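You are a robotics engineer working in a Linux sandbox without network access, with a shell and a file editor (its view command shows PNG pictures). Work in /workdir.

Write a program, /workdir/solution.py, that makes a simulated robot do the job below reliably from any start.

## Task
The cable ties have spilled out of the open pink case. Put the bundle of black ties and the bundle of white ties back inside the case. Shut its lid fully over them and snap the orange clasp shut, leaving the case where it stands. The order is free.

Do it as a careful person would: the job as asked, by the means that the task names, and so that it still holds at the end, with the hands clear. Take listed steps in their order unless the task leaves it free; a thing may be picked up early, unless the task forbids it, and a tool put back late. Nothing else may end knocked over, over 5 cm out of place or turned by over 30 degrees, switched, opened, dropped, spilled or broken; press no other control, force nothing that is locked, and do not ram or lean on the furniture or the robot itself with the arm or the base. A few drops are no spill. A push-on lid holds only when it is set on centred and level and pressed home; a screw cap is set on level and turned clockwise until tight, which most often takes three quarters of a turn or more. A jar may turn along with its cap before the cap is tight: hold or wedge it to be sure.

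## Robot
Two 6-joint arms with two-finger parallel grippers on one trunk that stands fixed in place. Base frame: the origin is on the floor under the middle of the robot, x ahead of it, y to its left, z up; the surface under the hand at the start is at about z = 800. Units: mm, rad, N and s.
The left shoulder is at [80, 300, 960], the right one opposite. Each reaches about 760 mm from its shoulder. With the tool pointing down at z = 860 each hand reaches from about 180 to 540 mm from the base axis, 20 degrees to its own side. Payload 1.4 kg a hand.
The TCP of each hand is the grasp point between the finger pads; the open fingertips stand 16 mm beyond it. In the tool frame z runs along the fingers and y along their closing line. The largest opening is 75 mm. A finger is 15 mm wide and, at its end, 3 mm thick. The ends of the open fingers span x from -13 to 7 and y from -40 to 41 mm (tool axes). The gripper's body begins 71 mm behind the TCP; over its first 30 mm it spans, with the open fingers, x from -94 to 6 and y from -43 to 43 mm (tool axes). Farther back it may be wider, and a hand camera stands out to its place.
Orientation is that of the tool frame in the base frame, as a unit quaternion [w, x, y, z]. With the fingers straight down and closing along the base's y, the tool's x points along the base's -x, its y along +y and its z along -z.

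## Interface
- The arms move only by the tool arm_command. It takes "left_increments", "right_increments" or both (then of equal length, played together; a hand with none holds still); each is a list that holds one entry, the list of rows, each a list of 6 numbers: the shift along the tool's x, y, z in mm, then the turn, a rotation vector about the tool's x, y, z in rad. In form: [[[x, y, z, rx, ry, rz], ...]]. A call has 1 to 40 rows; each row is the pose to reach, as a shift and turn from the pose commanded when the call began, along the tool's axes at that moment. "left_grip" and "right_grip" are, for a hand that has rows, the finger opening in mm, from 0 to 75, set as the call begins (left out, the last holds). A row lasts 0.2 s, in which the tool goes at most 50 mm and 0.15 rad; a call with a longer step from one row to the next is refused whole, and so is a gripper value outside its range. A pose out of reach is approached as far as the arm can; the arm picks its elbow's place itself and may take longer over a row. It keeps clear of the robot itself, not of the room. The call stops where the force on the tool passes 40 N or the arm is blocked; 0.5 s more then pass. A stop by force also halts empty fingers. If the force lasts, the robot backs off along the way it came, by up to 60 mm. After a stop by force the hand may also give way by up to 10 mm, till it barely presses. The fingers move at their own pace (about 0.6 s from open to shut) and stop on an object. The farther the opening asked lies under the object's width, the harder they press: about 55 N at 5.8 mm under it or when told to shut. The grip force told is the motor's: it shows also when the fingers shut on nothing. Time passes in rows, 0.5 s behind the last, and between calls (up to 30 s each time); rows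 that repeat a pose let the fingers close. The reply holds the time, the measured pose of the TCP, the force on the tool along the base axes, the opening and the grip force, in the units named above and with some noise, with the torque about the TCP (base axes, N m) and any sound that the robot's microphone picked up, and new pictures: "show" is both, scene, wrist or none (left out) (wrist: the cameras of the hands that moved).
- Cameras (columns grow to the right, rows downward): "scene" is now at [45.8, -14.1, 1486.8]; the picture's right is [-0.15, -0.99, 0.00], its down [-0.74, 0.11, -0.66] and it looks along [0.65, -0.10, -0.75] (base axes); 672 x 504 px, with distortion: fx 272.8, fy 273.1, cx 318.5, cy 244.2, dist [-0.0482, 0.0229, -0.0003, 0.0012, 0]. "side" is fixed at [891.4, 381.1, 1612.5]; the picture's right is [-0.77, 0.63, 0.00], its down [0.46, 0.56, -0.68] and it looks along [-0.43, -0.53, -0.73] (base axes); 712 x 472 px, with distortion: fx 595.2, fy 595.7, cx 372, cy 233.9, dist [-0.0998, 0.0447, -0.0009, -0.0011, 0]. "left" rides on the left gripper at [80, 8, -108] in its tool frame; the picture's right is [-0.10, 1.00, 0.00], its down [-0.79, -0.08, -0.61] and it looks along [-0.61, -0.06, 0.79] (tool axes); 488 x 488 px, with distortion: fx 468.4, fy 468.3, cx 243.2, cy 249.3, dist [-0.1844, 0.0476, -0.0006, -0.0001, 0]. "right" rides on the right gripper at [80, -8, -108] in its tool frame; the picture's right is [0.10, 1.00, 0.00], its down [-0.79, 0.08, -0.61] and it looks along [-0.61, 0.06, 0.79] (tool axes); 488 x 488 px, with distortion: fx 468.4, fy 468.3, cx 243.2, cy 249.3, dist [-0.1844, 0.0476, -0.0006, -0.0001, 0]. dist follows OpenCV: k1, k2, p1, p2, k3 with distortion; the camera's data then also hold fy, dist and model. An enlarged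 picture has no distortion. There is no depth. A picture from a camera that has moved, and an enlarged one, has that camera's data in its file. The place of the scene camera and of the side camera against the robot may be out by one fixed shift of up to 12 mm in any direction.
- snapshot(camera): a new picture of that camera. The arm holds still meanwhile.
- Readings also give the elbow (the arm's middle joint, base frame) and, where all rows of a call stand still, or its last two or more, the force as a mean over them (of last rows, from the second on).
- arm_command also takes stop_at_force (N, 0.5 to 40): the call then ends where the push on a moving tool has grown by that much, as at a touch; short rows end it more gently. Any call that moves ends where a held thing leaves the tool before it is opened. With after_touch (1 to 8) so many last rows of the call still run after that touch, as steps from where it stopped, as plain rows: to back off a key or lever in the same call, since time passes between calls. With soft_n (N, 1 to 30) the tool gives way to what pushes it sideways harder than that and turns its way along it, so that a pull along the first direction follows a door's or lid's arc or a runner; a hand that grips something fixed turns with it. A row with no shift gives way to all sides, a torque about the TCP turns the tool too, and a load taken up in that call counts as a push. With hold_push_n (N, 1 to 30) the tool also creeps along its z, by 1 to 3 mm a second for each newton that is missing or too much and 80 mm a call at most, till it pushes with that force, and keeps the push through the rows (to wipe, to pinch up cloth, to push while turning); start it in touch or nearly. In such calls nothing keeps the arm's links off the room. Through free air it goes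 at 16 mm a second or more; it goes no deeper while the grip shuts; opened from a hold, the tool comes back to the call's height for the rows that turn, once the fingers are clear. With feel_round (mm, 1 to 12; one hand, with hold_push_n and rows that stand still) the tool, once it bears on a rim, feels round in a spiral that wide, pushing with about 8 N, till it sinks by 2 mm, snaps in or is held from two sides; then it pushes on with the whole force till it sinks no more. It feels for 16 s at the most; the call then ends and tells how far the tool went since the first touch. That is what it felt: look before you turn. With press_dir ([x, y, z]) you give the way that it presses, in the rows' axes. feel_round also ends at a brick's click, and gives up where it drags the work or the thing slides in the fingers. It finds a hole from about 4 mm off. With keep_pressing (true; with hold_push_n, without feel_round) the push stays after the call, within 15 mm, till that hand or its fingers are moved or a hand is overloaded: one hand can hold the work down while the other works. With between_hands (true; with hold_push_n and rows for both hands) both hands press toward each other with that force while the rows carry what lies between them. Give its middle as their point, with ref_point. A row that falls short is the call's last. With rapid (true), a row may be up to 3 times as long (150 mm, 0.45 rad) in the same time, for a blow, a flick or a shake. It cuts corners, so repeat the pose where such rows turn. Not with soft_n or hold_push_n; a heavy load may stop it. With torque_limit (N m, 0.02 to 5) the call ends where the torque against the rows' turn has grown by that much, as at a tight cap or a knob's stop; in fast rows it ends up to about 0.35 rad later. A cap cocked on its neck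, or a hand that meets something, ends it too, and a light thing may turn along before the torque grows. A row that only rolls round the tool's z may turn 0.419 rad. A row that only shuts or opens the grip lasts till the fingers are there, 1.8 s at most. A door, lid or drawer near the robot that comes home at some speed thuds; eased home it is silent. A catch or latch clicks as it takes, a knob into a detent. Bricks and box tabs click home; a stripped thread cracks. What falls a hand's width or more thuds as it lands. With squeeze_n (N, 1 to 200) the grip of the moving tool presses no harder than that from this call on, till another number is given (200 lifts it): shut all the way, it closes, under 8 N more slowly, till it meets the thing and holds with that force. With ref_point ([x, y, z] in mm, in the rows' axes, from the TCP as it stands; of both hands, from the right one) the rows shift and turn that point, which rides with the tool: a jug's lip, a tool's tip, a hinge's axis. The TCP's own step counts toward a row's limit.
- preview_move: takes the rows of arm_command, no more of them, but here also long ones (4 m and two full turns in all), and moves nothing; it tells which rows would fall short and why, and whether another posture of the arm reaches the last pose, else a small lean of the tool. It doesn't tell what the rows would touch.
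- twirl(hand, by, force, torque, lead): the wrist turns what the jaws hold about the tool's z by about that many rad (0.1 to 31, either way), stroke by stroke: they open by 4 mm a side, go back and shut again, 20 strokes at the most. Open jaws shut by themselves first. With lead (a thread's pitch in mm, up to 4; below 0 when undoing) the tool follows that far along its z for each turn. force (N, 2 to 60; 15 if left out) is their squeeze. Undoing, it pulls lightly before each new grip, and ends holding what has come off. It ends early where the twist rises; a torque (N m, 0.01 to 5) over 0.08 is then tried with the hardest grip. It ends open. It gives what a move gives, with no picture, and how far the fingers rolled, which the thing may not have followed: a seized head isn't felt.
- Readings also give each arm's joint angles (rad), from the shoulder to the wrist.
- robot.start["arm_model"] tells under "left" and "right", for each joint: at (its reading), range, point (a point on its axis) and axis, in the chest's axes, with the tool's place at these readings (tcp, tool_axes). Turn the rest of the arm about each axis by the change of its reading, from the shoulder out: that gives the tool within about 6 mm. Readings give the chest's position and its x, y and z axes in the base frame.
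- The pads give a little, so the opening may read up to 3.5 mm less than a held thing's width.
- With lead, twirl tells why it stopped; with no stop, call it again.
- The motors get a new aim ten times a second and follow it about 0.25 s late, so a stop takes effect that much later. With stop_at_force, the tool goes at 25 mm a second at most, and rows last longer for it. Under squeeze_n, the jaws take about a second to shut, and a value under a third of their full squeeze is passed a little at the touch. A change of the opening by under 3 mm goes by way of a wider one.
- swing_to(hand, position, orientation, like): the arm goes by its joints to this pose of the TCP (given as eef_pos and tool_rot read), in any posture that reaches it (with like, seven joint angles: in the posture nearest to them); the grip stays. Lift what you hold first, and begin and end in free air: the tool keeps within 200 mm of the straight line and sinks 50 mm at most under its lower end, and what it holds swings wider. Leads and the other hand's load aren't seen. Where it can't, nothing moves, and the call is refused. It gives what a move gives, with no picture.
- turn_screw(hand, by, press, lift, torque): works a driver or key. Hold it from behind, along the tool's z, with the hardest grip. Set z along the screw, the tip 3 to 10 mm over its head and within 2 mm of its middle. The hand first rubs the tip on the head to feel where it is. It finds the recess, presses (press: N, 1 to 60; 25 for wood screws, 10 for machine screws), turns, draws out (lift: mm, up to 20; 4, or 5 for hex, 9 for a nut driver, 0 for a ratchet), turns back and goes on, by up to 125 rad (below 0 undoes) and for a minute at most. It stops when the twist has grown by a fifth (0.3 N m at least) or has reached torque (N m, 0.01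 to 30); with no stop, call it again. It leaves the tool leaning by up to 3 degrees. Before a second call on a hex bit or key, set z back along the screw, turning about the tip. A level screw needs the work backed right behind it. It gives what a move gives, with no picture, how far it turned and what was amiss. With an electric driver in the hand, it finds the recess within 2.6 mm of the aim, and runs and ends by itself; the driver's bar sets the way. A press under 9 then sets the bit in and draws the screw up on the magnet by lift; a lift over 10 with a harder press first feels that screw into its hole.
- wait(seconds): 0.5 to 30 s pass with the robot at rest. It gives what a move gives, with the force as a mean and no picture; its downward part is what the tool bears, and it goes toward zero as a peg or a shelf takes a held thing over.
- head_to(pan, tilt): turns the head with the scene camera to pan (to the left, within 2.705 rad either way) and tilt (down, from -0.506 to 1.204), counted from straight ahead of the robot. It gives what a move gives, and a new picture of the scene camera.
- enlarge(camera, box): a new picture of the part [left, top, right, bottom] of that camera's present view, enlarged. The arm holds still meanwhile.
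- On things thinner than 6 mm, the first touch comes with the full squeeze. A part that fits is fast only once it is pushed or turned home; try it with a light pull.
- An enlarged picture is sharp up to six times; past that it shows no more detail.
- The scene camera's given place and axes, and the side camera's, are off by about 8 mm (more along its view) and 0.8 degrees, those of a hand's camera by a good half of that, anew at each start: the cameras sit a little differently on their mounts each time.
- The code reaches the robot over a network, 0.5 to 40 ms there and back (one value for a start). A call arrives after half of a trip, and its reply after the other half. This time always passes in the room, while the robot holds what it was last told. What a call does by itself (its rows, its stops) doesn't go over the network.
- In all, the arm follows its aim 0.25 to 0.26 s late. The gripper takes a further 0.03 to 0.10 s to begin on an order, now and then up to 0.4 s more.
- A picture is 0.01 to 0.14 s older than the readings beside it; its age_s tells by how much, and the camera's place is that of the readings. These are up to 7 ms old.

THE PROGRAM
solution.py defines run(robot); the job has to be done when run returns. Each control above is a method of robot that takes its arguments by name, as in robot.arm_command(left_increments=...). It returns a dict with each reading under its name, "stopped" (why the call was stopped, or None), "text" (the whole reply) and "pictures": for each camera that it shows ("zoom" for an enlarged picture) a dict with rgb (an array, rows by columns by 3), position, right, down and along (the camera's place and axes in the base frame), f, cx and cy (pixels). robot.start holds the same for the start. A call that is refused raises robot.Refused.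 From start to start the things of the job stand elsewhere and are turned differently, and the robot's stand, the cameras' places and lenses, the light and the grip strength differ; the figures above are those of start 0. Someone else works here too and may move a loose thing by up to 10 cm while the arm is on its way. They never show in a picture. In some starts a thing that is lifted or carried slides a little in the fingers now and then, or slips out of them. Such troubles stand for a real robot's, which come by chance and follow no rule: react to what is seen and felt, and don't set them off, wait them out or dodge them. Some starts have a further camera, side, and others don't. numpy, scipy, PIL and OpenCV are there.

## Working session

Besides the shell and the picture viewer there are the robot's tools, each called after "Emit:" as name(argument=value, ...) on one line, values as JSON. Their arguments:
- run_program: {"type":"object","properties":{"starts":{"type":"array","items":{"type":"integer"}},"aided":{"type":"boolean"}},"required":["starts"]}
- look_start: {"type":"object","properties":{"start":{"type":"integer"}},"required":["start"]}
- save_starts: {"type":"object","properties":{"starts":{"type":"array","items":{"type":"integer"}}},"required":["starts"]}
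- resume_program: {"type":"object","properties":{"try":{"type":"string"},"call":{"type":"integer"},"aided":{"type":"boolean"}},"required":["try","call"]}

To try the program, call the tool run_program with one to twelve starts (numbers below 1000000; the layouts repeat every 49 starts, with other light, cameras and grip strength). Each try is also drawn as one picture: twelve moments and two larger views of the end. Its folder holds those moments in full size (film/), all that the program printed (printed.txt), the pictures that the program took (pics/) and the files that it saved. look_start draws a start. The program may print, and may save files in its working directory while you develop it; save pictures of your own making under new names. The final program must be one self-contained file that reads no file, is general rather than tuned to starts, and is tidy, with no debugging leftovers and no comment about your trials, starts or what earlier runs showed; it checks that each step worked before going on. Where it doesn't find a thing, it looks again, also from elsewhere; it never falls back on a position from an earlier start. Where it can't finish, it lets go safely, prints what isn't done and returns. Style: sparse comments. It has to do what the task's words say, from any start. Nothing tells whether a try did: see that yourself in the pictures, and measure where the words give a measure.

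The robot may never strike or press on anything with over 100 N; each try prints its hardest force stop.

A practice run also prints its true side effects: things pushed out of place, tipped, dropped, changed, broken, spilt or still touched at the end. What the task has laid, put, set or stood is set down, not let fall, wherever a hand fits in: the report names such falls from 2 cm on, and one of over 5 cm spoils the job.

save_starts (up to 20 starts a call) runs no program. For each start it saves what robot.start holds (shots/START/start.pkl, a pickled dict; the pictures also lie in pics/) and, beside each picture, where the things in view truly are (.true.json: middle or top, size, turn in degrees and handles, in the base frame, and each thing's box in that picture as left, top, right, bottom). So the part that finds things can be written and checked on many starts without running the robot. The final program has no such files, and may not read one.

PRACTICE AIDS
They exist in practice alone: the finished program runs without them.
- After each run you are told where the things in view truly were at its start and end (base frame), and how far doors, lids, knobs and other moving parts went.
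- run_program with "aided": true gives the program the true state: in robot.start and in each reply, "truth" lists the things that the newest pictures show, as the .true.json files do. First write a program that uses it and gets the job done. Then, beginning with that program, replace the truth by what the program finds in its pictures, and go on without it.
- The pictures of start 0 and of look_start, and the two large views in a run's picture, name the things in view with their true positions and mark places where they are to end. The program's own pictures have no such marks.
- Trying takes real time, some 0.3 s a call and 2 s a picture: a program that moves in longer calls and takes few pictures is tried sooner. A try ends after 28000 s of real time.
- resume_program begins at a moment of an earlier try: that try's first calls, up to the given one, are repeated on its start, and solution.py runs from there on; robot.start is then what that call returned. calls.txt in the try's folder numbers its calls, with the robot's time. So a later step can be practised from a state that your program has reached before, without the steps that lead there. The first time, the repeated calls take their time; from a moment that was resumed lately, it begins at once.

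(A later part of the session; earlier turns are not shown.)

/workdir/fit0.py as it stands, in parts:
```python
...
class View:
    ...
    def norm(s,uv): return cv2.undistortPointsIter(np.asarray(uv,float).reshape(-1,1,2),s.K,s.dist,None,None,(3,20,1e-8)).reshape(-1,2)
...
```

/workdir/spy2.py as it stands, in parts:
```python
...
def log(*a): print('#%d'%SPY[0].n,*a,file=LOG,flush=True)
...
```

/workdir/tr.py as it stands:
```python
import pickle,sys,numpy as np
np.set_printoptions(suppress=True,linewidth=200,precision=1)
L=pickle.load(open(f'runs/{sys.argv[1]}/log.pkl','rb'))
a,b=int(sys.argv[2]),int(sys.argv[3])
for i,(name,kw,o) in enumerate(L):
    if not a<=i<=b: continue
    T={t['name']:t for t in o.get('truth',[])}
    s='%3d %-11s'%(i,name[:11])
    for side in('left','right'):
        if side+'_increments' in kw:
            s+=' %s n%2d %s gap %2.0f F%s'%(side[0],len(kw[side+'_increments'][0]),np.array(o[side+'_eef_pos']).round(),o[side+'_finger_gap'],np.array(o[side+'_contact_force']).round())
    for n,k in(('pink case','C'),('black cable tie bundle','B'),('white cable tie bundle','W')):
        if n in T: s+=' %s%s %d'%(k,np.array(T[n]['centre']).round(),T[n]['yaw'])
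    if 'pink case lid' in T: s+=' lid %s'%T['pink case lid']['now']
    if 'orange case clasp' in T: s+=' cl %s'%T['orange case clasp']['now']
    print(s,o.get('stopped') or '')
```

```bash
cd /workdir; mkdir -p old/c9; cp kin.py vision.py arm.py world.py plan.py task.py old/c9/; python3 sm.py 034; cat runs/034_start31/log.txt | cut -c1-220
```

```text
034_start48 c4 G25 R c16 G26 R [#77thud] lid0 share4r cl72 h(3,0.6) cl6 h(2,0.3) cl1 S1 
034_start5 c6 G25 R c13 G25 R [#81thud] lid1 share14r cl71 h(9,0.7) cl12 h(3,0.6) cl2 S1 
034_start42 c5 G25 R draw c10 G25 R lid1 share26r cl70 h(24,1.3) cl12 h(4,0.6) cl3 S3 
034_start13 c6 G25 R draw c8 G25 R [#83thud] lid0 share8l cl72 h(7,0.6) cl1 h(3,0.6) cl1 S-0 
034_start15 c4 G0 c4 G25 R c10 G25 R [#83thud] lid1 share21r share21r cl42 h(9,1.2) cl71 h(26,1.3) cl2 h(9,0.6) cl1 S1 
034_start35 c3 G0 c4 G25 R c12 G25 R [#80thud] lid0 share21r share21r cl72 h(19,1.8) cl71 h(14,1.8) cl23 h(4,0.8) cl1 h(2,0.6) cl1 S1 
034_start31 c5 G25 R c11 G25 [#44stopped in row 7 (right hand): the held thing left the tool;] c5 G11 ? ? c6 G11 c4 G11 c5 G11 ? ? ? ? c4 G11 ? ? Stopped: the white bundle is not in the case. Not done: putt
034_start1 c6 G25 R ? draw c11 G26 R [#103thud] lid-0 share9r cl73 h(9,0.6) cl7 h(3,0.6) cl1 S0 
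#4 survey black [430.8  227.44 806.  ] 0.86
#4 survey white [578.66 227.08 806.  ] 0.91
#4 plan_carry right [ -5.53  -0.82   0.02   0.04   0.13   0.08   0.04 -19.37   5.21  -0.17   0.05  -0.06   0.03] 7.9
#7 look case 776 1.0 [-0.  -0.2  0. ] [110.1  54. ] gaze -0.66
#10 look case 956 0.99 [0.2 0.  0. ] [109.6  70.2] gaze -0.78
#10 plan_carry right [-3.48 -0.74 -0.   -0.    0.64  0.13  0.26 11.9   2.7  -0.21  0.01  0.14  0.07] 6.8
#13 look for black [3.  7.4 0. ] 0.9
#13 exact [-1.32 -0.72 -0.    0.01 -0.03  0.16 -0.24 16.68  0.   -0.2   0.    0.22  0.09] 4.7
#19 gripped 25.0 [1.7 1.8 4. ]
#23 look case 728 1.0 [0.2 0.8 0. ] [109.6  70.8] gaze -0.79
#23 lay [-0.29 19.86  0.   -0.    0.    0.22  0.07] 1.1442201210168514 INHAND [  9. -11.  17.] yaw -2 tilt 48
#26 in place 0.012
#28 release 24.5 [-1.6 -0.4  0. ] INHAND [ -7. -25.   5.] yaw -1 tilt 12
#30 plan_look right  3.1
#33 look case 856 1.0 [-1.1 -0.7  0. ] [110.4  74.6] gaze -0.73
#33 inside black [-5.7 23.   9. ] 0 0.82 TRUE [-6. 23. 10.] yaw 0 tilt 0
#33 inside white [-34.7 -69.7   6. ] -8 0.14 TRUE [ 95. 256.   6.] yaw 8 tilt 0
#33 plan_carry right [-47.8   -0.83   0.08   0.01  -0.04   0.42   7.23 -21.52   0.    -0.1    0.01  -0.11   0.23] 9.4
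#36 look for white [3.6 6.5 0. ] 0.84
#36 exact [-45.1   -0.88   0.04   0.05   0.     0.46   5.87 -21.4    0.02  -0.08   0.    -0.14   0.02] 11.4
#42 gripped 25.3 [2.7 1.3 3.1]
#44    !! stopped in row 7 (right hand): the held thing left the tool; the commanded pose is now the measured one {}
#47 survey black [501.  -38.3 829.9] 0.36
#47 survey white [522.17 135.84 806.  ] 0.61
#47 plan_carry right [  4.16  -0.67   0.     0.02   0.65   0.02  12.97 -16.93   1.49  -0.01  -0.01  -0.08   0.03] 6.7
#50 look for white [5.2 6.3 0. ] 0.6
#50 exact [  0.89  -0.7    0.    -0.01   0.18   0.04   8.59 -18.57   0.    -0.04  -0.    -0.15   0.03] 4.8
#59 gripped 11.0 [1.  2.8 1.5]
#64 survey black [501.   -38.21 829.9 ] 0.36
#64 survey white [519.56 142.34 806.  ] 0.6
#64 plan_carry right [-20.24  -0.65  -0.07   0.02  -0.17   0.27   2.86 -20.6    2.38  -0.13   0.01   0.03   0.21] 7.2
#67 look for white [1.6 6.8 0. ] 0.48
#70 look for white [ 0.6 -1.1  0. ] 0.5
#73 survey black [501.   -37.67 829.9 ] 0.36
#73 survey white [513.   139.07 806.  ] 0.59
#73 plan_carry right [-23.48  -0.51  -0.02   0.11  -1.5    0.06  -0.41 -18.87   3.06  -0.1   -0.    -0.     0.31] 7.0
#76 look for white [11.2 10.6  0. ] 0.6
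#76 exact [-22.88  -0.6   -0.     0.08  -0.81   0.03   0.05 -21.87   0.03  -0.08  -0.    -0.21   0.37] 5.6
#85 gripped 11.0 [0.7 5.  1.6]
#90 survey black [501.   -38.08 829.9 ] 0.36
#90 survey white [519.   155.29 806.  ] 0.6
#90 plan_carry right [  0.17  -0.69  -0.02  -0.09   1.75   0.24   4.02 -16.74   0.68  -0.04   0.03  -0.05   0.22] 6.8
#93 look for white [-1.2 -0.3  0. ] 0.65
#93 exact [  3.15  -0.71  -0.01   0.02   0.42   0.24   1.01 -19.65   0.37   0.    -0.01  -0.15   0.39] 4.2
#102 gripped 11.3 [1.3 2.6 2.7]
#107 survey black [501.  -37.8 829.9] 0.36
#107 survey white [516.   157.68 806.  ] 0.61
#107 plan_carry right [-20.24  -0.65  -0.07   0.02  -0.17   0.27   2.86 -20.6    2.38  -0.13   0.01   0.03   0.21] 7.2
#110 look for white [0.7 3.1 0. ] 0.65
#110 exact [-20.29  -0.57   0.01  -0.01  -0.09   0.27   0.83 -18.98   0.    -0.09   0.02  -0.04   0.21] 4.6
#119 gripped 10.9 [0.7 2.7 1.7]
#124 survey black [501.   -38.14 829.9 ] 0.36
#124 survey white [510.   160.39 806.  ] 0.62
#124 plan_carry right [ -4.16  -0.64   0.     0.2   -0.84   0.34  -1.42 -18.68   0.    -0.03   0.07  -0.07   0.  ] 7.3
#127 look for white [-2.5  6.4  0. ] 0.53
#130 look for white [10.   3.2  0. ] 0.46
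#133 survey black [501.   -37.76 829.9 ] 0.36
#133 survey white [516.   163.91 806.  ] 0.6
#133 plan_carry right [-12.8   -0.63   0.     0.22  -1.76   0.02   4.59 -21.02   0.    -0.12   0.01  -0.13   0.14] 7.4
#136 look for white [-3.2  4.1  0. ] 0.53
#139 look for white [ 0.8 -2.6  0. ] 0.51
#142 survey black [501.   -37.83 829.9 ] 0.36
#142 survey white [504.   156.08 806.  ] 0.6
#142 plan_carry right [ -2.42  -0.81  -0.     0.07  -0.44   0.19  -3.15 -20.85   3.57  -0.1    0.01  -0.1    0.08] 6.6
#145 look for white [ 7.7 10.8  0. ] 0.61
#145 exact [ -0.34  -0.66  -0.     0.01  -0.02   0.21   0.65 -21.97   0.48  -0.11  -0.01  -0.13   0.07] 4.1
#154 gripped 10.9 [1.1 4.1 2.1]
#159 survey black [501.   -37.82 829.9 ] 0.36
#159 survey white [501.   165.28 806.  ] 0.61
#159 plan_carry right [-33.82  -0.55  -0.02   0.09   0.12   0.23  -1.33 -18.99   4.23  -0.05   0.02   0.     0.25] 7.7
#162 look for white [-0.9  6.4  0. ] 0.52
#165 look for white [12.2  6.   0. ] 0.41
```

View /workdir/runs/034_start31/film.png

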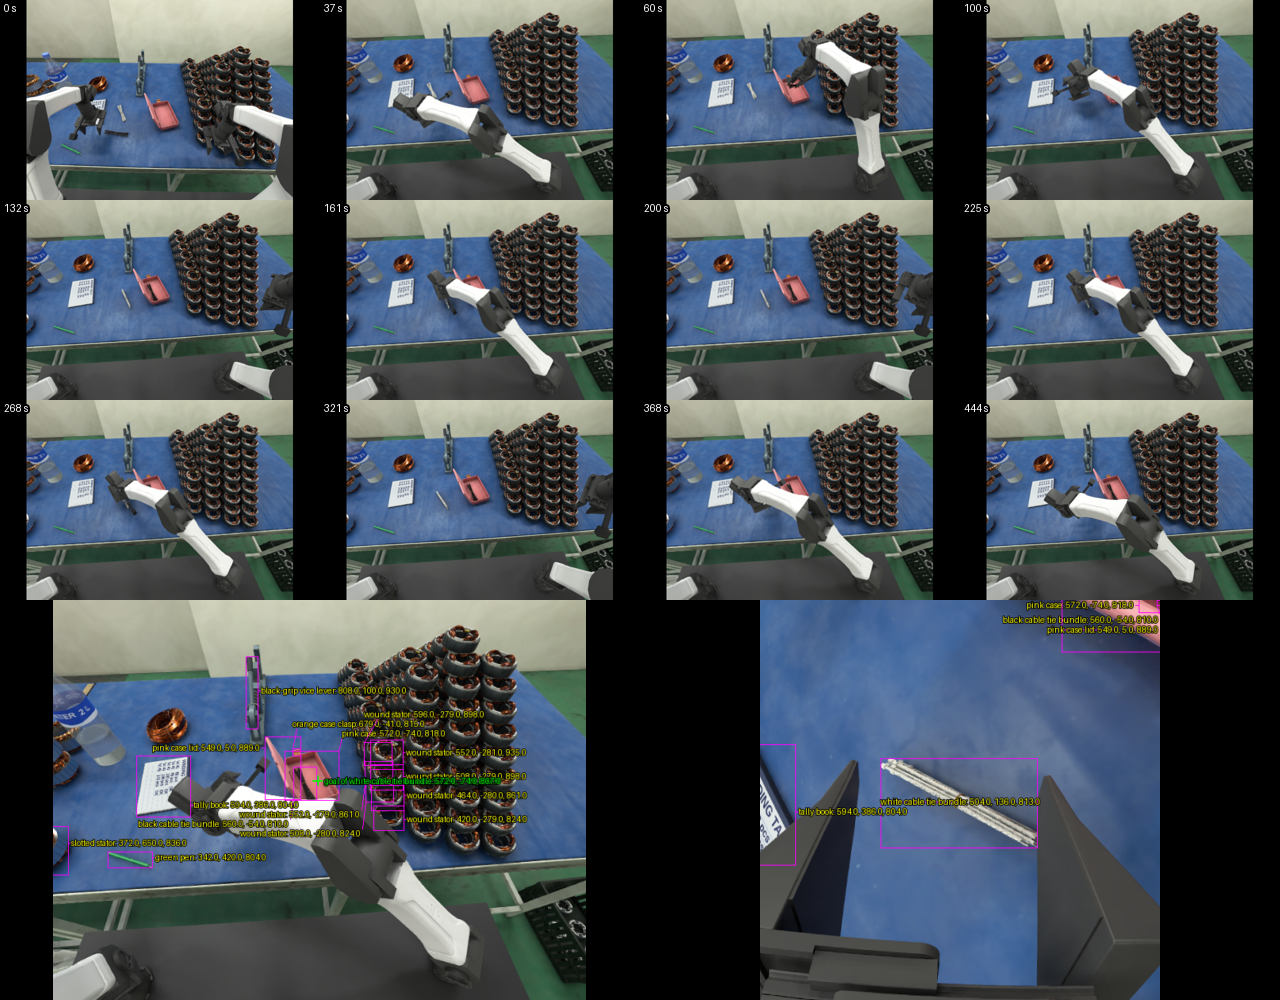

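```bash
cd /workdir; python3 tr.py 034_start31 36 47; echo; head -22 runs/034_start15/log.txt | cut -c1-200; python3 tr.py 034_start15 10 24; echo; head -16 runs/034_start35/log.txt | cut -c1-200;  python3 tr.py 034_start35 10 24
```

```text
 36 snapshot    C[572. -74. 818.] 17 B[560. -54. 810.] -163 W[588. 199. 806.] 25 lid 110.0 cl 70.0 
 37 arm_command r n16 [517. 172. 869.] gap 46 F[8. 8. 0.] C[572. -74. 818.] 17 B[560. -54. 810.] -163 W[588. 199. 806.] 25 lid 110.0 cl 70.0 
 38 arm_command r n 4 [536. 184. 837.] gap 46 F[-2. -1. -1.] C[572. -74. 818.] 17 B[560. -54. 810.] -163 W[588. 199. 806.] 25 lid 110.0 cl 70.0 
 39 arm_command r n 4 [541. 188. 828.] gap 46 F[-6. -6.  2.] C[572. -74. 818.] 17 B[560. -54. 810.] -163 W[588. 199. 806.] 25 lid 110.0 cl 70.0 
 40 arm_command r n 1 [541. 188. 828.] gap 46 F[-2.  0.  2.] C[572. -74. 818.] 17 B[560. -54. 810.] -163 W[588. 199. 806.] 25 lid 110.0 cl 70.0 
 41 arm_command r n 1 [541. 188. 828.] gap 36 F[-6. -7.  3.] C[572. -74. 818.] 17 B[560. -54. 810.] -163 W[588. 199. 806.] 25 lid 110.0 cl 70.0 
 42 arm_command r n 2 [543. 189. 829.] gap 25 F[-6. -7.  2.] C[572. -74. 818.] 17 B[560. -54. 810.] -163 W[587. 207. 807.] 30 lid 110.0 cl 70.0 
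 43 arm_command r n 4 [516. 173. 870.] gap 25 F[ 6.  7. -2.] C[572. -74. 818.] 17 B[560. -54. 810.] -163 W[562. 190. 845.] 30 lid 110.0 cl 70.0 
 44 arm_command r n23 [ 544.  138. 1038.] gap  0 F[-6. -8. -3.] C[572. -74. 818.] 17 B[560. -54. 810.] -163 W[519. 104. 813.] 22 lid 110.0 cl 70.0 stopped in row 7 (right hand): the held thing left the tool; the commanded pose is now the measured one
 45 arm_command r n29 [ 256. -431. 1077.] gap  0 F[1. 0. 1.] C[572. -74. 818.] 17 B[560. -54. 810.] -163 W[519. 104. 813.] 22 lid 110.0 cl 70.0 
 46 head_to     C[572. -74. 818.] 17 B[560. -54. 810.] -163 W[519. 104. 813.] 22 lid 110.0 cl 70.0 
 47 enlarge     C[572. -74. 818.] 17 B[560. -54. 810.] -163 W[519. 104. 813.] 22 lid 110.0 cl 70.0 

#4 survey black [309.    41.58 806.  ] 0.89
#4 survey white [545.45 143.27 806.  ] 0.88
#4 plan_carry right [ 5.09 -0.09  0.   -0.   -0.63  0.11  9.32  5.53  0.    0.21 -0.    0.23  0.08] 6.1
#7 look case 836 1.0 [0. 0. 0.] [110.2  73.5] gaze -0.83
#10 look case 788 1.0 [0.7 0.4 0. ] [109.1  69.9] gaze -0.82
#10 plan_carry right [-4.22  0.01  0.01 -0.01 -0.33  0.24  4.68 18.55  0.96 -0.23 -0.03 -0.66  0.58] 6.6
#13 look for black [-2.7  0.6  0. ] 0.87
#13 exact [ 0.15 -0.35 -0.02 -0.01  0.22  0.26  0.16 20.45  0.   -0.1  -0.03 -0.32  0.73] 4.1
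#21 gripped 0.0 [-1.1 -0.8 -1.2]
#26 survey black [373.59  63.47 806.  ] 0.87
#26 survey white [545.69 143.31 806.  ] 0.87
#26 plan_carry right [-1.62 -0.32  0.01 -0.14  0.08  0.17 -2.77 19.18  3.16 -0.17  0.02 -0.37  0.79] 7.0
#29 look for black [-3.   1.2  0. ] 0.9
#29 exact [ 1.83 -0.36 -0.    0.01 -0.18  0.14 -1.53 19.18  0.   -0.13 -0.01 -0.28  0.76] 3.7
#34 gripped 24.8 [-0.3 -1.1 -1.6]
#38 look case 376 1.0 [ 1.4 -4.5  0. ] [111.5  77.1] gaze -0.93
#38 lay [-0.98 20.91  0.   -0.13  0.   -0.28  0.77] 1.8411839483938697 INHAND [ 11. -14.   1.] yaw 1 tilt 48
#41 in place 0.005
#47 release 24.8 [-0.8  0.8  1.2] INHAND [17. -8.  1.] yaw 1 tilt 16
#49 plan_look right  3.3
#52 look case 804 0.99 [-2.4  4.4  0. ] [109.6  71.8] gaze -0.81
#52 inside black [-0.5 23.7  9. ] -6 0.77 TRUE [-0. 24. 10.] yaw -5 tilt 0
 10 snapshot    C[589. -83. 818.] -98 B[318.  52. 806.] -71 W[555. 155. 806.] -158 lid 110.0 cl 70.0 
 11 arm_command r n26 [333. -10. 897.] gap 75 F[-0. -1. -0.] C[589. -83. 818.] -98 B[318.  52. 806.] -71 W[555. 155. 806.] -158 lid 110.0 cl 70.0 
 12 wait        C[589. -83. 818.] -98 B[318.  52. 806.] -71 W[555. 155. 806.] -158 lid 110.0 cl 70.0 
 13 snapshot    C[589. -83. 818.] -98 B[318.  52. 806.] -71 W[555. 155. 806.] -158 lid 110.0 cl 70.0 
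 14 arm_command r n 4 [315.  44. 881.] gap 46 F[1. 1. 0.] C[589. -83. 818.] -98 B[376.  72. 806.] -71 W[555. 155. 806.] -158 lid 110.0 cl 70.0 
 15 arm_command r n 6 [313.  52. 834.] gap 46 F[-0. -1.  1.] C[589. -83. 818.] -98 B[383.  74. 806.] -71 W[555. 155. 806.] -158 lid 110.0 cl 70.0 
 16 arm_command r n 1 [313.  52. 834.] gap 46 F[-4. -5.  0.] C[589. -83. 818.] -98 B[383.  74. 806.] -71 W[555. 155. 806.] -158 lid 110.0 cl 70.0 
 17 arm_command r n 1 [314.  53. 836.] gap 46 F[-4. -6. -0.] C[589. -83. 818.] -98 B[383.  74. 806.] -71 W[555. 155. 806.] -158 lid 110.0 cl 70.0 
 18 arm_command r n 4 [313.  56. 826.] gap 46 F[ 1. -1.  1.] C[589. -83. 818.] -98 B[383.  74. 806.] -71 W[555. 155. 806.] -158 lid 110.0 cl 70.0 
 19 arm_command r n 1 [313.  55. 823.] gap 46 F[-1. -2.  1.] C[589. -83. 818.] -98 B[383.  74. 806.] -71 W[555. 155. 806.] -158 lid 110.0 cl 70.0 
 20 arm_command r n 1 [313.  55. 823.] gap 36 F[-0. -1.  2.] C[589. -83. 818.] -98 B[383.  74. 806.] -71 W[555. 155. 806.] -158 lid 110.0 cl 70.0 
 21 arm_command r n 2 [312.  54. 822.] gap  0 F[-1. -1.  2.] C[589. -83. 818.] -98 B[383.  74. 806.] -71 W[555. 155. 806.] -158 lid 110.0 cl 70.0 
 22 arm_command r n 2 [316.  57. 823.] gap 36 F[-3. -1.  1.] C[589. -83. 818.] -98 B[383.  74. 806.] -71 W[555. 155. 806.] -158 lid 110.0 cl 70.0 
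 23 arm_command r n 4 [316.  45. 881.] gap 36 F[ 2.  3. -2.] C[589. -83. 818.] -98 B[383.  74. 806.] -71 W[555. 155. 806.] -158 lid 110.0 cl 70.0 
 24 arm_command r n25 [ 255. -432. 1078.] gap 36 F[-0. -0.  0.] C[589. -83. 818.] -98 B[383.  74. 806.] -71 W[555. 155. 806.] -158 lid 110.0 cl 70.0 

#4 survey black [382.52  25.12 806.  ] 0.7
#4 survey white [618.12  72.26 806.  ] 0.88
#4 plan_carry right [  2.22  -0.08   0.02   0.     3.99   0.44  -1.45 -12.59   0.    -0.08  -0.03  -0.1    0.86] 5.9
#7 look case 956 0.99 [-0.1 -0.1  0. ] [111.1  71.2] gaze -0.81
#10 look case 888 1.0 [-0.4  1.6  0. ] [110.   68.4] gaze -0.79
#10 plan_carry right [  2.22  -0.08   0.02   0.     3.99   0.44  -1.45 -12.59   0.    -0.08  -0.03  -0.1    0.86] 5.9
#13 look for black [2.5 2.3 0. ] 0.7
#13 exact [  0.95  -0.07   0.     0.     2.36   0.46   0.38 -12.78   0.    -0.04  -0.     0.01   0.84] 3.0
#19 gripped 0.1 [ 1.5 -0.4  1.7]
#24 survey black [432.42 104.57 806.  ] 0.88
#24 survey white [618.13  72.2  806.  ] 0.88
#24 plan_carry right [ 1.6  -0.54  0.01 -0.08  0.22  0.4   4.34 20.67  1.61  0.07  0.03  0.44  0.38] 6.8
#27 look for black [1.8 5.1 0. ] 0.87
#27 exact [-1.49 -0.49  0.   -0.1  -0.09  0.26  2.31 20.91  0.    0.01 -0.    0.21  0.41] 3.8
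#33 gripped 25.0 [-0.6 -1.   1.9]
#37 look case 448 1.0 [-0.3  0.9  0. ] [109.8  70. ] gaze -0.78
 10 snapshot    C[ 523. -136.  818.] -88 B[375.  19. 806.] -179 W[610.  66. 806.] -180 lid 110.0 cl 70.0 
 11 arm_command r n 7 [304.  16. 897.] gap 75 F[-0.  1. -0.] C[ 523. -136.  818.] -88 B[375.  19. 806.] -179 W[610.  66. 806.] -180 lid 110.0 cl 70.0 
 12 wait        C[ 523. -136.  818.] -88 B[375.  19. 806.] -179 W[610.  66. 806.] -180 lid 110.0 cl 70.0 
 13 snapshot    C[ 523. -136.  818.] -88 B[375.  19. 806.] -179 W[610.  66. 806.] -180 lid 110.0 cl 70.0 
 14 arm_command r n 3 [376.  19. 876.] gap 46 F[0. 2. 1.] C[ 523. -136.  818.] -88 B[402.  63. 806.] -179 W[610.  66. 806.] -180 lid 110.0 cl 70.0 
 15 arm_command r n 4 [378.  18. 828.] gap 46 F[-0.  1.  2.] C[ 523. -136.  818.] -88 B[424.  99. 806.] -179 W[610.  66. 806.] -180 lid 110.0 cl 70.0 
 16 arm_command r n 3 [378.  18. 819.] gap 46 F[2. 2. 2.] C[ 523. -136.  818.] -88 B[424.  99. 806.] -179 W[610.  66. 806.] -180 lid 110.0 cl 70.0 
 17 arm_command r n 1 [378.  18. 818.] gap 46 F[2. 1. 3.] C[ 523. -136.  818.] -88 B[424.  99. 806.] -179 W[610.  66. 806.] -180 lid 110.0 cl 70.0 
 18 arm_command r n 1 [378.  18. 818.] gap 36 F[-2. -0.  4.] C[ 523. -136.  818.] -88 B[424.  99. 806.] -179 W[610.  66. 806.] -180 lid 110.0 cl 70.0 
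 19 arm_command r n 2 [380.  18. 818.] gap  0 F[-2. -1.  4.] C[ 523. -136.  818.] -88 B[424.  99. 806.] -179 W[610.  66. 806.] -180 lid 110.0 cl 70.0 
 20 arm_command r n 2 [381.  29. 819.] gap 36 F[0. 3. 3.] C[ 523. -136.  818.] -88 B[424.  99. 806.] -179 W[610.  66. 806.] -180 lid 110.0 cl 70.0 
 21 arm_command r n 4 [375.  18. 873.] gap 36 F[-2. -3. -3.] C[ 523. -136.  818.] -88 B[424.  99. 806.] -179 W[610.  66. 806.] -180 lid 110.0 cl 70.0 
 22 arm_command r n21 [ 254. -434. 1077.] gap 36 F[3. 0. 3.] C[ 523. -136.  818.] -88 B[424.  99. 806.] -179 W[610.  66. 806.] -180 lid 110.0 cl 70.0 
 23 head_to     C[ 523. -136.  818.] -88 B[424.  99. 806.] -179 W[610.  66. 806.] -180 lid 110.0 cl 70.0 
 24 enlarge     C[ 523. -136.  818.] -88 B[424.  99. 806.] -179 W[610.  66. 806.] -180 lid 110.0 cl 70.0 
```

```bash
cd /workdir; cat vision.py
```

```text
import copy
import cv2
import numpy as np
from kin import *


def solve(residual, sigma, scales=(None,), steps=6):
    """Gauss-Newton for offsets from zero with priors sigma; gives them and their covariance.
    Each scale narrows what counts as an inlier; without one, all residuals count and have a spread of 1."""
    sigma = np.asarray(sigma, float)
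    x = np.zeros(len(sigma))
    nudges = np.diag(np.clip(sigma, 1e-3, 1.0) * 0.01)
    for scale in scales:
        for _ in range(steps):
            r = residual(x)
            J = np.stack([(residual(x + n) - r) / n.sum() if s else 0 * r for n, s in zip(nudges, sigma)], 1)
            w = 1 / (1 + (r / scale) ** 2) ** 2 / scale ** 2 if scale else np.ones(len(r))
            prior = np.maximum(sigma, 1e-6) ** -2
            cov = np.linalg.inv(J.T @ (J * w[:, None]) + np.diag(prior))
            step = -cov @ (J.T @ (w * r) + prior * x)
            x = x + step
            if np.abs(J @ step).mean() < 0.03 * (scale or 1):
                break
    return x, cov


def search(spans, cost, first, enough=np.inf, seed=None, batch=400):
    """The cheapest point found in a box, by random trials that gather round the best ones.
    A result that is near enough but not below it is searched for again at more length."""
    rng = np.random.default_rng(0)
    low, high = np.array(spans, float).T
    for count, rounds, shrink in ((first, 5, 0.65), (4000, 14, 0.85)):
        x = rng.uniform(low, high, (count, len(low)))
        if seed is not None:
            x[0] = seed
        c = cost(x)
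        for k in range(rounds):
            best = np.argsort(c)[:max(4, int(0.12 * batch * shrink ** (1.6 * k)))]
            step = rng.normal(size=(batch, len(low))) * (rng.random((batch, len(low))) < 0.5) * 0.15 * shrink ** k
            trial = np.clip(x[rng.choice(best, batch)] + step * (high - low), low, high)
            x, c = np.r_[x[best], trial], np.r_[c[best], cost(trial)]
        seed = x[c.argmin()]
        if not enough < c.min() < enough + 100:
            break
    return seed, c.min()


def sample(image, uv):
    uv = uv.astype(np.float32)
    return cv2.remap(image.astype(np.float32), uv[..., 0], uv[..., 1], cv2.INTER_LINEAR)


def ramp(v, low, high):
    return np.clip((v - low) / (high - low), 0, 1)


class View:
    """A picture with its camera, and its pixels sorted by colour."""

    def __init__(self, pic):
        self.rgb = cv2.GaussianBlur(pic['rgb'].astype(np.float32), (0, 0), 0.7)
        self.size = np.array(self.rgb.shape[1::-1])
        self.p = np.array(pic['position'], float)
        self.R = Rot.from_matrix(np.array([pic['right'], pic['down'], pic['along']], float).T).as_matrix()
        self.K = np.array([[pic['f'], 0, pic['cx']], [0, pic.get('fy', pic['f']), pic['cy']], [0, 0, 1]])
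        self.dist = np.array(pic.get('dist', np.zeros(5)), float)
        self.hidden = np.zeros(self.rgb.shape[:2], bool)
        r, g, b = np.moveaxis(self.rgb, -1, 0)
        total = r + g + b + 15
        self.blueness, self.redness, self.yellowness = (b - r) / total, (r - g) / total, (g - b) / total
        self.blue = (self.blueness > 0.125) & (b > g)
        self.warm = (self.redness > 0.06) & (self.blueness < -0.02) & (r > 50)
        self.orange, self.pink = self.warm & (self.yellowness > 0.08), self.warm & (self.yellowness < 0.04)
        self.light = total / (np.median(total[self.blue]) if self.blue.sum() > 500 else 330)

    def moved(self, turn, shift):
        other = copy.copy(self)
        other.R, other.p = turn @ self.R, self.p + shift
        return other

    def flat(self, uv):
        uv = np.asarray(uv, float).reshape(-1, 1, 2)
        if not len(uv):
            return np.zeros((0, 2))
        return cv2.undistortPointsIter(uv, self.K, self.dist, None, None, (3, 20, 1e-8)).reshape(-1, 2)

    def pixels(self, points):
        c = (np.asarray(points, float) - self.p) @ self.R
        n = c[..., :2] / np.maximum(c[..., 2:], 1.0)
        r2 = np.minimum(dot(n, n), 1.0 if self.dist[0] < -0.12 else 4.0)[..., None]
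        k1, k2, p1, p2, k3 = self.dist
        n = n * (1 + r2 * (k1 + r2 * (k2 + r2 * k3)) + 2 * (n @ [p2, p1])[..., None]) + r2 * [p2, p1]
        return np.clip(n * self.K[[0, 1], [0, 1]] + self.K[:2, 2], -9000, 9000)

    def on_plane(self, uv, z):
        n = self.flat(uv)
        rays = np.c_[n, np.ones(len(n))] @ self.R.T
        return self.p + rays * ((z - self.p[2]) / np.minimum(rays[:, 2:], -0.05))

    def covered(self, solids, grow=1):
        mask = np.zeros(self.hidden.shape, np.uint8)
        for v in solids:
            cv2.fillConvexPoly(mask, cv2.convexHull(self.pixels(v).astype(np.int32)), 1)
        return cv2.dilate(mask, np.ones((grow, grow), np.uint8)) > 0

    def hide(self, solids, grow=9):
        self.hidden = self.hidden | self.covered(solids, grow)


def outline(view, inside, outside, channel):
    """Sub-pixel points where the one mask borders on the other."""
    mask = cv2.morphologyEx(inside.astype(np.uint8), cv2.MORPH_OPEN, np.ones((3, 3), np.uint8))
    rings = [c[:, 0] for c in cv2.findContours(mask, cv2.RETR_LIST, cv2.CHAIN_APPROX_NONE)[0] if len(c) > 60]
    if not rings:
        return np.zeros((0, 2))
    uv = np.concatenate(rings)
    uv = uv[::max(2, len(uv) // 900)]
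    soft = cv2.GaussianBlur(mask.astype(np.float32), (0, 0), 1.5)
    normal = -unit(np.stack([cv2.Sobel(soft, -1, *d)[uv[:, 1], uv[:, 0]] for d in ((1, 0), (0, 1))], -1))
    t = np.arange(-4, 4.1, 0.5)
    across = uv[:, None] + normal[:, None] * t[:, None]
    good = (sample(outside, across)[:, -2:].min(1) > 0.5) & (sample(mask, across)[:, 0] > 0.5)
    good &= ~view.hidden[uv[:, 1], uv[:, 0]]
    drop = np.maximum(-np.diff(sample(channel, across), axis=1), 0) ** 2
    offset = drop @ (t[1:] - 0.25) / (drop.sum(1) + 1e-6)
    return view.flat((uv + normal * offset[:, None])[good])


def outside_by(solids, R, t, points):
    """Signed distance of picture points from the joint silhouette of convex solids."""
    best = np.full(len(points), np.inf)
    for v in solids:
        c = v @ R.T + t
        n = c[:, :2] / np.maximum(c[:, 2:], 5)
        hull = n[cv2.convexHull((n * 1000).astype(np.float32), returnPoints=False)[:, 0]]
        edge = np.roll(hull, -1, 0) - hull
        normal = unit(edge[:, ::-1] * [1, -1])
        best = np.minimum(best, (points @ normal.T - dot(hull, normal)).max(1))
    return best


def block(xs, ys, zs):
    return np.array([(x, y, z) for x in xs for y in ys for z in zs], float)


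def slab(half_x, half_y, zs, radius, bevels):
    a = np.linspace(0, np.pi / 2, 4)
    layers = ((zs[0], bevels[0]), (zs[0] + bevels[0], 0), (zs[1] - bevels[1], 0), (zs[1], bevels[1]))
    return np.concatenate([np.c_[sx * (half_x - radius + (radius - inset) * np.cos(a)),
                                 sy * (half_y - radius + (radius - inset) * np.sin(a)), z + 0 * a]
                           for z, inset in layers for sx in (-1, 1) for sy in (-1, 1)])


class Case:
    """The case's own frame: origin on the table under its middle, x toward the clasp, y toward the lid's hinge."""
    HINGE = np.array([0.0, 58.0, 36.0])
    PIVOT = np.array([98.0, 0.0, 16.0])
    LID_OPEN, CLASP_OPEN = np.radians([110, 70])
    BODY = [slab(95, 55, (0, 36), 12, (4.7, 1.3)), block((-64, -36), (56, 60), (34, 38)),
            block((36, 64), (56, 60), (34, 38))]
    LID = [slab(96.5, 56.5, (36.4, 44.6), 3.4, (1.7, 1.7)), block((-17.5, 17.5), (-68.5, -50), (38.6, 43.4)),
           block((90, 103.6), (-14.8, 14.8), (37.4, 42.1))]
    CLASP = [block((96, 100), (-16, 16), (14, 18)), block((98, 108), (-12.7, 12.7), (18.8, 19.6)),
             block((105.5, 107.8), (-12.6, 12.6), (19.6, 47)), block((98.4, 111.6), (-12.7, 12.7), (43.6, 47))]

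    def __init__(self, xy, yaw, lid=LID_OPEN, clasp=CLASP_OPEN):
        self.p, self.yaw, self.lid, self.clasp = np.array([xy[0], xy[1], TABLE]), yaw, lid, clasp
        self.R = rot([0, 0, yaw])

    def changed(self, x):
        return Case(self.p[:2] + x[:2], self.yaw + x[2], self.lid + x[3], self.clasp + x[4])

    def world(self, v):
        return np.asarray(v, float) @ self.R.T + self.p

    def local(self, v):
        return (v - self.p) @ self.R

    def covers(self, v):
        return (np.abs(self.local(v)[..., :2]) < [95, 54]).all(-1)

    def on_lid(self, v, angle=None):
        turn = rot([-(self.lid if angle is None else angle), 0, 0])
        return self.world((np.asarray(v, float) - self.HINGE) @ turn.T + self.HINGE)

    def on_clasp(self, v, angle=None):
        turn = rot(np.multiply.outer(self.clasp if angle is None else angle, [0, 1, 0]))
        return self.world((turn @ (np.asarray(v, float) - self.PIVOT)[..., None])[..., 0] + self.PIVOT)

    def pink(self):
        return [self.world(v) for v in self.BODY] + [self.on_lid(v) for v in self.LID]

    def orange(self):
        return [self.on_clasp(v) for v in self.CLASP]


class Fit:
    """The case's outline fitted to a picture. camera: how far its turn and place may be off; loose: likewise the
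    case's place, turn, lid and clasp. Holds the corrected view and case, and how much outline (mm) agrees."""

    def __init__(self, view, case, camera, loose, scales=(12, 4, 1.2)):
        r, g, b = np.moveaxis(view.rgb, -1, 0)
        rim = outline(view, view.warm, view.blue, r - b)
        seam = outline(view, view.orange, view.warm & ~view.orange, g - b)
        distance = np.linalg.norm(case.p - view.p)

        def residual(x):
            seen, c = view.moved(rot(x[:3]), x[3:6]), case.changed(x[6:])
            R, t = seen.R.T, -seen.R.T @ seen.p
            clasp = outside_by(c.orange(), R, t, np.r_[rim, seam])
            return distance * np.r_[np.minimum(outside_by(c.pink(), R, t, rim), clasp[:len(rim)]), clasp[len(rim):]]

        near = np.abs(residual(np.zeros(11))) < 6 * scales[0]
        rim, seam = rim[near[:len(rim)]], seam[near[len(rim):]]
        self.view, self.case, self.length, self.share = view, case, 0, 0.0
        if len(rim) >= 30:
            sigma = [camera[0]] * 3 + [camera[1]] * 3 + [loose[0], *loose]
            x, cov = solve(residual, sigma, scales)
            others = [x[10], *np.linspace(0, Case.CLASP_OPEN, 15) - case.clasp]
            best = others[np.argmin([np.minimum(np.abs(residual(np.r_[x[:10], a])), 3).sum() for a in others])]
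            if abs(best - x[10]) > 0.1:
                case = case.changed([0, 0, 0, 0, best])
                x, cov = solve(residual, sigma, scales)
            miss = np.abs(residual(x))[:len(rim)]
            self.view, self.case, self.cov = view.moved(rot(x[:3]), x[3:6]), case.changed(x[6:]), cov
            self.length = 4 * len(np.unique(np.floor(rim[miss < 1.5] * distance / 4), axis=0))
            self.share = (miss < 1.5).sum() / max(1, (miss < 25).sum())
        self.good = self.length > 170 and self.share > 0.55


def guess_cases(view, lids):
    """Rough poses of the case, best first, from the largest pink patch."""
    pink = cv2.morphologyEx((view.pink & (view.light > 0.45)).astype(np.uint8), cv2.MORPH_OPEN, np.ones((5, 5), np.uint8))
    count, labels, stats, _ = cv2.connectedComponentsWithStats(cv2.dilate(pink, np.ones((11, 11), np.uint8)))
    if count < 2:
        return []
    patch = (labels == 1 + np.argmax(stats[1:, 4])) & (pink > 0)
    middle = view.on_plane(np.argwhere(patch).mean(0)[::-1], TABLE + 40)[0]
    clasp = cv2.morphologyEx(view.orange.astype(np.uint8), cv2.MORPH_OPEN, np.ones((3, 3), np.uint8)) > 0
    found = []
    for lid in lids:
        for yaw in np.radians(np.arange(0, 360, 10)):
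            case = Case(middle, yaw, lid)
            for _ in range(2):
                mask = view.covered(case.pink())
                if mask.any():
                    shift = middle - view.on_plane(np.argwhere(mask).mean(0)[::-1], TABLE + 40)[0]
                    case = Case(case.p + shift, yaw, lid)
            mask = view.covered(case.pink())
            reach = view.covered([case.world(block((90, 135), (-25, 25), (0, 45)))])
            found.append(((mask & patch).sum() / (mask | patch).sum() + 0.05 * ((reach & clasp).sum() > 15), case))
    return [c for score, c in sorted(found, key=lambda f: -f[0]) if score > 0.4]


FINGER_RIM = np.array([(7.7, 6.5, -5), (7.7, 2.7, 16), (7.7, 0, 16), (-3, 0, 16), (-21, 0, -4)])


def fingertips(view, tcp, R, gap):
    """Where the two fingertips show in a hand camera's picture; None if they do not stand out."""
    grad = np.stack([cv2.Sobel(view.rgb, -1, 1, 0), cv2.Sobel(view.rgb, -1, 0, 1)], -1) / 8
    shifts = np.stack(np.meshgrid(np.arange(-45, 46.0), np.arange(-45, 46.0)), -1)
    found = []
    for side in (-1, 1):
        corners = view.pixels(tcp + ((FINGER_RIM + [0, gap / 2, 0]) * [1, side, 1]) @ R.T)
        score, count = 0, 0
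        for a, b in zip(corners, corners[1:]):
            normal = unit((b - a)[::-1] * [1, -1])
            strength = np.tanh(np.linalg.norm(grad @ normal, axis=-1) / 25)
            strength -= 0.5 * np.tanh(np.linalg.norm(grad @ unit(b - a), axis=-1) / 25)
            for uv in np.linspace(a, b, int(np.linalg.norm(b - a) / 2) + 3)[1:-1]:
                score, count = score + sample(strength, shifts + uv), count + 1
        fine = cv2.resize(score / count, None, fx=5, fy=5, interpolation=cv2.INTER_CUBIC)
        if fine.max() < 0.3:
            return None
        found.append(corners[2] + (np.array(np.unravel_index(fine.argmax(), fine.shape))[::-1] - 2) / 5 - 45)
    return view.flat(found)


class Bundle:
    HALF = 69.5

    def __init__(self, p, yaw, pitch=0.0, score=1.0):
        self.p, self.yaw, self.pitch, self.score = np.array(p, float), yaw, pitch, score
        self.R = turn(2, yaw) @ turn(1, pitch)

    def points(self):
        return self.p + np.outer(np.linspace(-self.HALF, self.HALF, 7), self.R[:, 0])


def resting(case, x):
    """Middles and pitches of bundles that lie over (x, y, yaw): on the table, in the case or on its rim."""
    s = np.linspace(-Bundle.HALF, Bundle.HALF, 20)
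    line = np.c_[x[:, :2], 0 * x[:, 0]][:, None] + s[:, None] * turn(2, x[:, 2])[:, None, :, 0]
    inside = case.covers(line)
    crossing = np.diff(inside, axis=1)
    rim = np.pad(crossing, ((0, 0), (1, 0))) & (s > 0) | np.pad(crossing, ((0, 0), (0, 1))) & (s < 0)
    ground = np.where(rim, 42, 6 + 3 * inside)
    slopes = (ground[:, None, 10:] - ground[:, :10, None]) / (s[10:] - s[:10, None])
    heights = (ground[:, :10, None] - slopes * s[:10, None]).reshape(len(x), -1)
    return np.c_[x[:, :2], TABLE + heights.max(1)], -np.arctan(slopes.reshape(len(x), -1)[np.arange(len(x)), heights.argmax(1)])


def bundle_weights(s, t):
    """For places along and across a bundle: how much each counts as the bundle, and as the strip on either side."""
    out = np.maximum(np.abs(t) - (5.0 + 7.5 * np.abs(s) / Bundle.HALF), np.abs(s) - Bundle.HALF)
    ring = ramp(out, 1, 5) * ramp(out, 14, 10)
    return [(w / w.sum()).astype(np.float32) for w in (ramp(out, 1, -1), ring * (t > 0), ring * (t < 0))]


def find_bundle(view, case, colour, centre, radius, allowed=None):
    """The best match for a bundle of that colour, with bare table or case round it, within radius of centre."""
    tint, light = (0.16, (0.85, 0.6)) if colour == 'black' else (0.11, (0.85, 1.15))
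    plain = ramp(np.abs(view.redness), tint, 0.65 * tint) * ramp(view.yellowness, 0.2, 0.1) * ramp(view.blueness, 0.19, 0.11)
    like = plain * ramp(view.light, *light)
    bare = np.maximum(ramp(view.blueness, 0.09, 0.14), view.warm) * (1 - like)
    blur = 1.3 * view.K[0, 0] / np.linalg.norm(np.r_[centre[:2], TABLE] - view.p)
    evidence = cv2.GaussianBlur((2 * np.dstack([like, bare, bare]) - 1) * ~view.hidden[..., None], (0, 0), blur)

    def score(ties, left, right):
        return 0.5 * ties + 0.4 * np.minimum(left, right) + 0.1 * np.maximum(left, right)

    def square(half):
        return np.meshgrid(*[3.0 * np.arange(-(half // 3), half // 3 + 1)] * 2)

    x, y = square(radius + 90)
    grid = np.stack([x + centre[0], y + centre[1], 0 * x + TABLE + 7], -1)
    tops, grid = cv2.split(sample(evidence, view.pixels(grid))), grid[30:-30, 30:-30]
    (x, y), yaws = square(90), np.radians(np.arange(0, 180, 6))
    scores = np.array([score(*[cv2.matchTemplate(top, w, cv2.TM_CCORR) for top, w in zip(tops, bundle_weights(
        x * np.cos(yaw) + y * np.sin(yaw), y * np.cos(yaw) - x * np.sin(yaw)))]) for yaw in yaws])
    if allowed:
        scores[:, ~allowed(grid)] = -1
    k, i, j = np.unravel_index(scores.argmax(), scores.shape)
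    rough = np.r_[grid[i, j, :2], yaws[k]]
    spots = block(np.arange(-82, 83, 4), np.arange(-24, 25, 3), (0,))
    weights = np.transpose(bundle_weights(*spots.T[:2]))

    def cost(x):
        p, pitch = resting(case, x)
        seen = sample(evidence, view.pixels(p[:, None] + spots @ np.swapaxes(turn(2, x[:, 2]) @ turn(1, pitch), 1, 2)))
        return 0.03 * (p[:, 2] > TABLE + 12) - score(*(seen * weights).sum(1).T)

    x, c = search(rough[:, None] + np.outer([30, 30, 0.3], [-1, 1]), cost, 1500, seed=rough)
    p, pitch = resting(case, x[None])
    return Bundle(p[0], x[2], pitch[0], -c)
```

```bash
cd /workdir; cat > t56.py <<'E'
import pickle,glob,sys,numpy as np
from scipy.spatial.transform import Rotation as Rot
np.set_printoptions(suppress=True,linewidth=220,precision=0)
for d in sorted(glob.glob('runs/0[23]*_start*')):
    if int(d[5:8])<int(sys.argv[1]): continue
    try: L=pickle.load(open(d+'/log.pkl','rb'))
    except Exception: continue
    cur=None
    for i,(name,kw,o) in enumerate(L):
        T={t['name']:t for t in o.get('truth',[])}
        for side in('left','right'):
            gap=o.get(side+'_finger_gap')
            if gap is None: continue
            p=np.array(o[side+'_eef_pos']); q=o[side+'_tool_rot']; R=Rot.from_quat([*q[1:],q[0]]).as_matrix()
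            holding=8<gap<30 and o[side+'_grip_force']>5
            if holding:
                bs=[(np.linalg.norm(np.array(t['centre'])-p),n) for n,t in T.items() if 'bundle' in n]
                if cur is None and bs and min(bs)[0]<90: cur=dict(side=side,name=min(bs)[1],rel=[],i=i,f=o[side+'_grip_force'])
                if cur and cur['side']==side and cur['name'] in T and name=='arm_command':
                    cur['rel'].append((np.array(T[cur['name']]['centre'])-p)@R)
            elif cur and cur['side']==side:
                r=np.array(cur['rel'])
                if len(r): print(d[5:],cur['i'],cur['name'][0],'F%.0f'%cur['f'],'first',r[0],'span',np.ptp(r,axis=0),'n',len(r),'LOST' if o.get('stopped') else '')
                cur=None
E
python3 t56.py 26; ls runs/034_start31 runs/032_start1
```

```text
026_start1 18 b F60 first [20.  4. 10.] span [25. 17. 18.] n 6 
026_start13 15 b F58 first [  3. -16.  23.] span [ 5. 16.  5.] n 10 
026_start23 18 b F53 first [-9.  1. 16.] span [3. 3. 2.] n 7 
026_start23 39 w F53 first [-3.  1. 14.] span [2. 2. 6.] n 10 
026_start42 15 b F56 first [-1.  2. 13.] span [ 6.  3. 16.] n 7 
026_start42 56 w F57 first [ 3.  3. 13.] span [4. 3. 9.] n 8 
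030_start1 31 b F60 first [21.  2.  8.] span [29. 17. 19.] n 9 
030_start13 18 b F58 first [ 12. -16.  21.] span [ 9. 19.  3.] n 9 
030_start13 62 w F58 first [19. -9. 20.] span [17. 10.  3.] n 7 
030_start23 20 b F53 first [-2.  2. 15.] span [4. 3. 1.] n 8 
030_start23 41 w F53 first [-6.  1. 15.] span [2. 2. 6.] n 7 
030_start42 18 b F57 first [-7.  2. 20.] span [ 6.  2. 13.] n 7 
030_start42 60 w F57 first [-0.  3. 20.] span [ 3.  3. 10.] n 8 
031_start1 18 b F60 first [23.  3.  7.] span [26. 18. 20.] n 10 
031_start13 17 b F58 first [ 11. -16.  21.] span [11. 19.  5.] n 7 
031_start13 61 w F58 first [19. -6. 18.] span [14.  5.  5.] n 6 
031_start20 17 b F58 first [ 3. -9. 16.] span [8. 4. 6.] n 10 
031_start20 46 w F58 first [35.  2.  3.] span [15. 11. 13.] n 14 
031_start42 18 b F57 first [-7.  2. 14.] span [ 8.  2. 15.] n 7 
031_start42 63 w F57 first [-0.  3. 19.] span [ 5.  4. 14.] n 10 
032_start1 21 b F60 first [19.  4. 11.] span [30. 17. 19.] n 9 
032_start1 66 w F59 first [-22.   4.  71.] span [0. 0. 0.] n 1 
032_start19 18 b F57 first [ 9. -3. 13.] span [16.  8.  8.] n 11 
032_start19 70 w F57 first [-30.   3.  57.] span [3. 4. 1.] n 6 
032_start19 87 w F57 first [ 1. -5. 13.] span [10. 10.  8.] n 9 
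032_start20 17 b F58 first [-0. -8. 18.] span [ 6. 12.  5.] n 10 
032_start20 44 w F58 first [23.  1. 11.] span [11.  9.  6.] n 10 
032_start25 19 b F51 first [-2.  4. 12.] span [2. 5. 3.] n 10 
032_start25 64 w F51 first [ 32.   3. -10.] span [2. 5. 5.] n 10 
032_start38 36 b F50 first [  8. -11.  18.] span [ 9. 24.  7.] n 9 
032_start43 21 b F58 first [-5.  6. 13.] span [3. 7. 4.] n 7 
032_start43 65 w F58 first [ 1.  1. 11.] span [6. 6. 8.] n 8 
033_start1 35 b F60 first [-11.  -6.  19.] span [23. 22.  8.] n 7 
033_start1 80 w F61 first [77. 42. 14.] span [231.  50. 202.] n 9 
033_start15 17 b F59 first [11. -1. 13.] span [14.  4.  5.] n 9 
033_start15 44 w F59 first [15. -9. 17.] span [11. 18.  5.] n 6 
033_start22 18 b F54 first [ 1. -1. 16.] span [5. 1. 4.] n 7 
033_start22 43 w F54 first [-24.   5.  55.] span [3. 5. 5.] n 9 
033_start31 18 b F56 first [17. -4. 14.] span [19.  5.  4.] n 6 
033_start31 42 w F56 first [-11.  -8.  52.] span [10. 14.  4.] n 6 
033_start35 17 b F52 first [ 3.  6. 12.] span [4. 3. 7.] n 6 
033_start35 39 w F52 first [-6.  3. 25.] span [4. 3. 5.] n 10 
033_start38 35 b F50 first [-4. -2. 16.] span [2. 4. 5.] n 10 
033_start38 120 w F50 first [-2.  1. 26.] span [6. 2. 6.] n 7 
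033_start40 19 b F53 first [-27.  -7.  28.] span [23. 11.  3.] n 10 
033_start40 65 w F53 first [ 8. -4. 18.] span [14.  8. 10.] n 10 
033_start46 18 b F58 first [-6. 13. 10.] span [ 6. 15.  9.] n 9 
033_start46 42 w F58 first [-51.  11.  32.] span [ 9. 17. 10.] n 10 
033_start46 68 w F58 first [-7.  1.  7.] span [2. 3. 8.] n 9 
033_start48 19 b F57 first [ 6.  5. 11.] span [7. 6. 6.] n 6 
033_start48 109 w F56 first [-1.  6. 26.] span [17.  6.  4.] n 6 
033_start5 21 b F56 first [ 1.  1. 16.] span [3. 3. 3.] n 10 
033_start5 54 w F56 first [-5. -2. 23.] span [8. 7. 2.] n 10 
034_start1 20 b F60 first [18.  3. 14.] span [31. 17. 16.] n 9 
034_start1 79 w F60 first [20.  6. 10.] span [4. 5. 7.] n 7 
034_start13 19 b F58 first [ 22. -17.  14.] span [ 5. 18.  5.] n 6 
034_start13 62 w F58 first [29. -8. 13.] span [17. 10.  3.] n 6 
034_start15 34 b F59 first [11. -1. 13.] span [12.  4.  6.] n 10 
034_start15 61 w F59 first [ 15. -10.  16.] span [ 8. 15.  4.] n 7 
034_start31 19 b F56 first [18. -4. 13.] span [18.  5.  3.] n 6 
034_start31 42 w F56 first [-11.  -7.  51.] span [0. 2. 2.] n 2 LOST
034_start31 59 w F56 first [21. -6. -1.] span [0. 0. 0.] n 1 
034_start31 85 w F56 first [ 4. -6. 12.] span [0. 0. 0.] n 1 
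034_start31 102 w F56 first [21. -5. -1.] span [0. 0. 0.] n 1 
034_start31 119 w F56 first [ 4. -6. 12.] span [0. 0. 0.] n 1 
034_start31 154 w F56 first [20. -5.  1.] span [0. 0. 0.] n 1 
034_start35 33 b F52 first [ 1.  5. 14.] span [5. 4. 2.] n 7 
034_start35 59 w F52 first [-15.   2.  28.] span [4. 4. 5.] n 6 
034_start42 18 b F57 first [-4.  2. 14.] span [ 7.  2. 15.] n 7 
034_start42 63 w F57 first [-3.  3. 18.] span [ 6.  3. 14.] n 10 
034_start48 19 b F57 first [-5.  6. 16.] span [7. 5. 5.] n 6 
034_start48 52 w F57 first [-5. 13. 38.] span [13.  3.  6.] n 9 
034_start5 22 b F56 first [ 6.  1. 12.] span [2. 3. 4.] n 9 
034_start5 55 w F56 first [-36.  -4.  41.] span [ 7. 10.  5.] n 9 
runs/032_start1:
calls.txt
film
film.png
log.pkl
log.txt
pics
printed.txt
solution.py

runs/034_start31:
calls.txt
film
film.png
log.pkl
log.txt
pics
printed.txt
solution.py
```

```bash
cd /workdir; cp solution.py old/c9/solution_dev.py; python3 - <<'E'
import pickle
L=pickle.load(open('runs/034_start31/log.pkl','rb'))
rows=L[44][1]['right_increments'][0]
src='''import numpy as np
from scipy.spatial.transform import Rotation as Rot
ROWS=%r
def show(tag,o):
    T={t['name']:t for t in o.get('truth',[])}
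    w=T.get('white cable tie bundle')
    print(tag,o['right_eef_pos'],o['right_finger_gap'],o['right_grip_force'],w and (w['centre'],w['yaw'],w.get('tilt')),o.get('stopped'))
def run(robot):
    show('start',robot.start)
    show('snap',robot.snapshot(camera='right'))
    show('wait',robot.wait(seconds=4))
    p,R=np.zeros(3),np.eye(3)
    for i,r in enumerate(ROWS[:12]):
        p1,R1=np.array(r[:3]),Rot.from_rotvec(r[3:]).as_matrix()
        o=robot.arm_command(right_increments=[[list((p1-p)@R)+list(Rot.from_matrix(R.T@R1).as_rotvec())]],show='wrist' if i%%2 else 'none')
        p,R=p1,R1
        show(i,o)
        if o['stopped']: break
'''%(rows,)
open('solution.py','w').write(src)
E
sed -n 40,48p runs/034_start31/calls.txt | cut -c1-200
```

```text
40 114.8 s arm_command
41 116.0 s arm_command
42 117.1 s arm_command
43 118.4 s arm_command
44 122.7 s arm_command
45 130.9 s arm_command
46 131.9 s head_to
47 131.9 s enlarge
48 144.7 s arm_command
```

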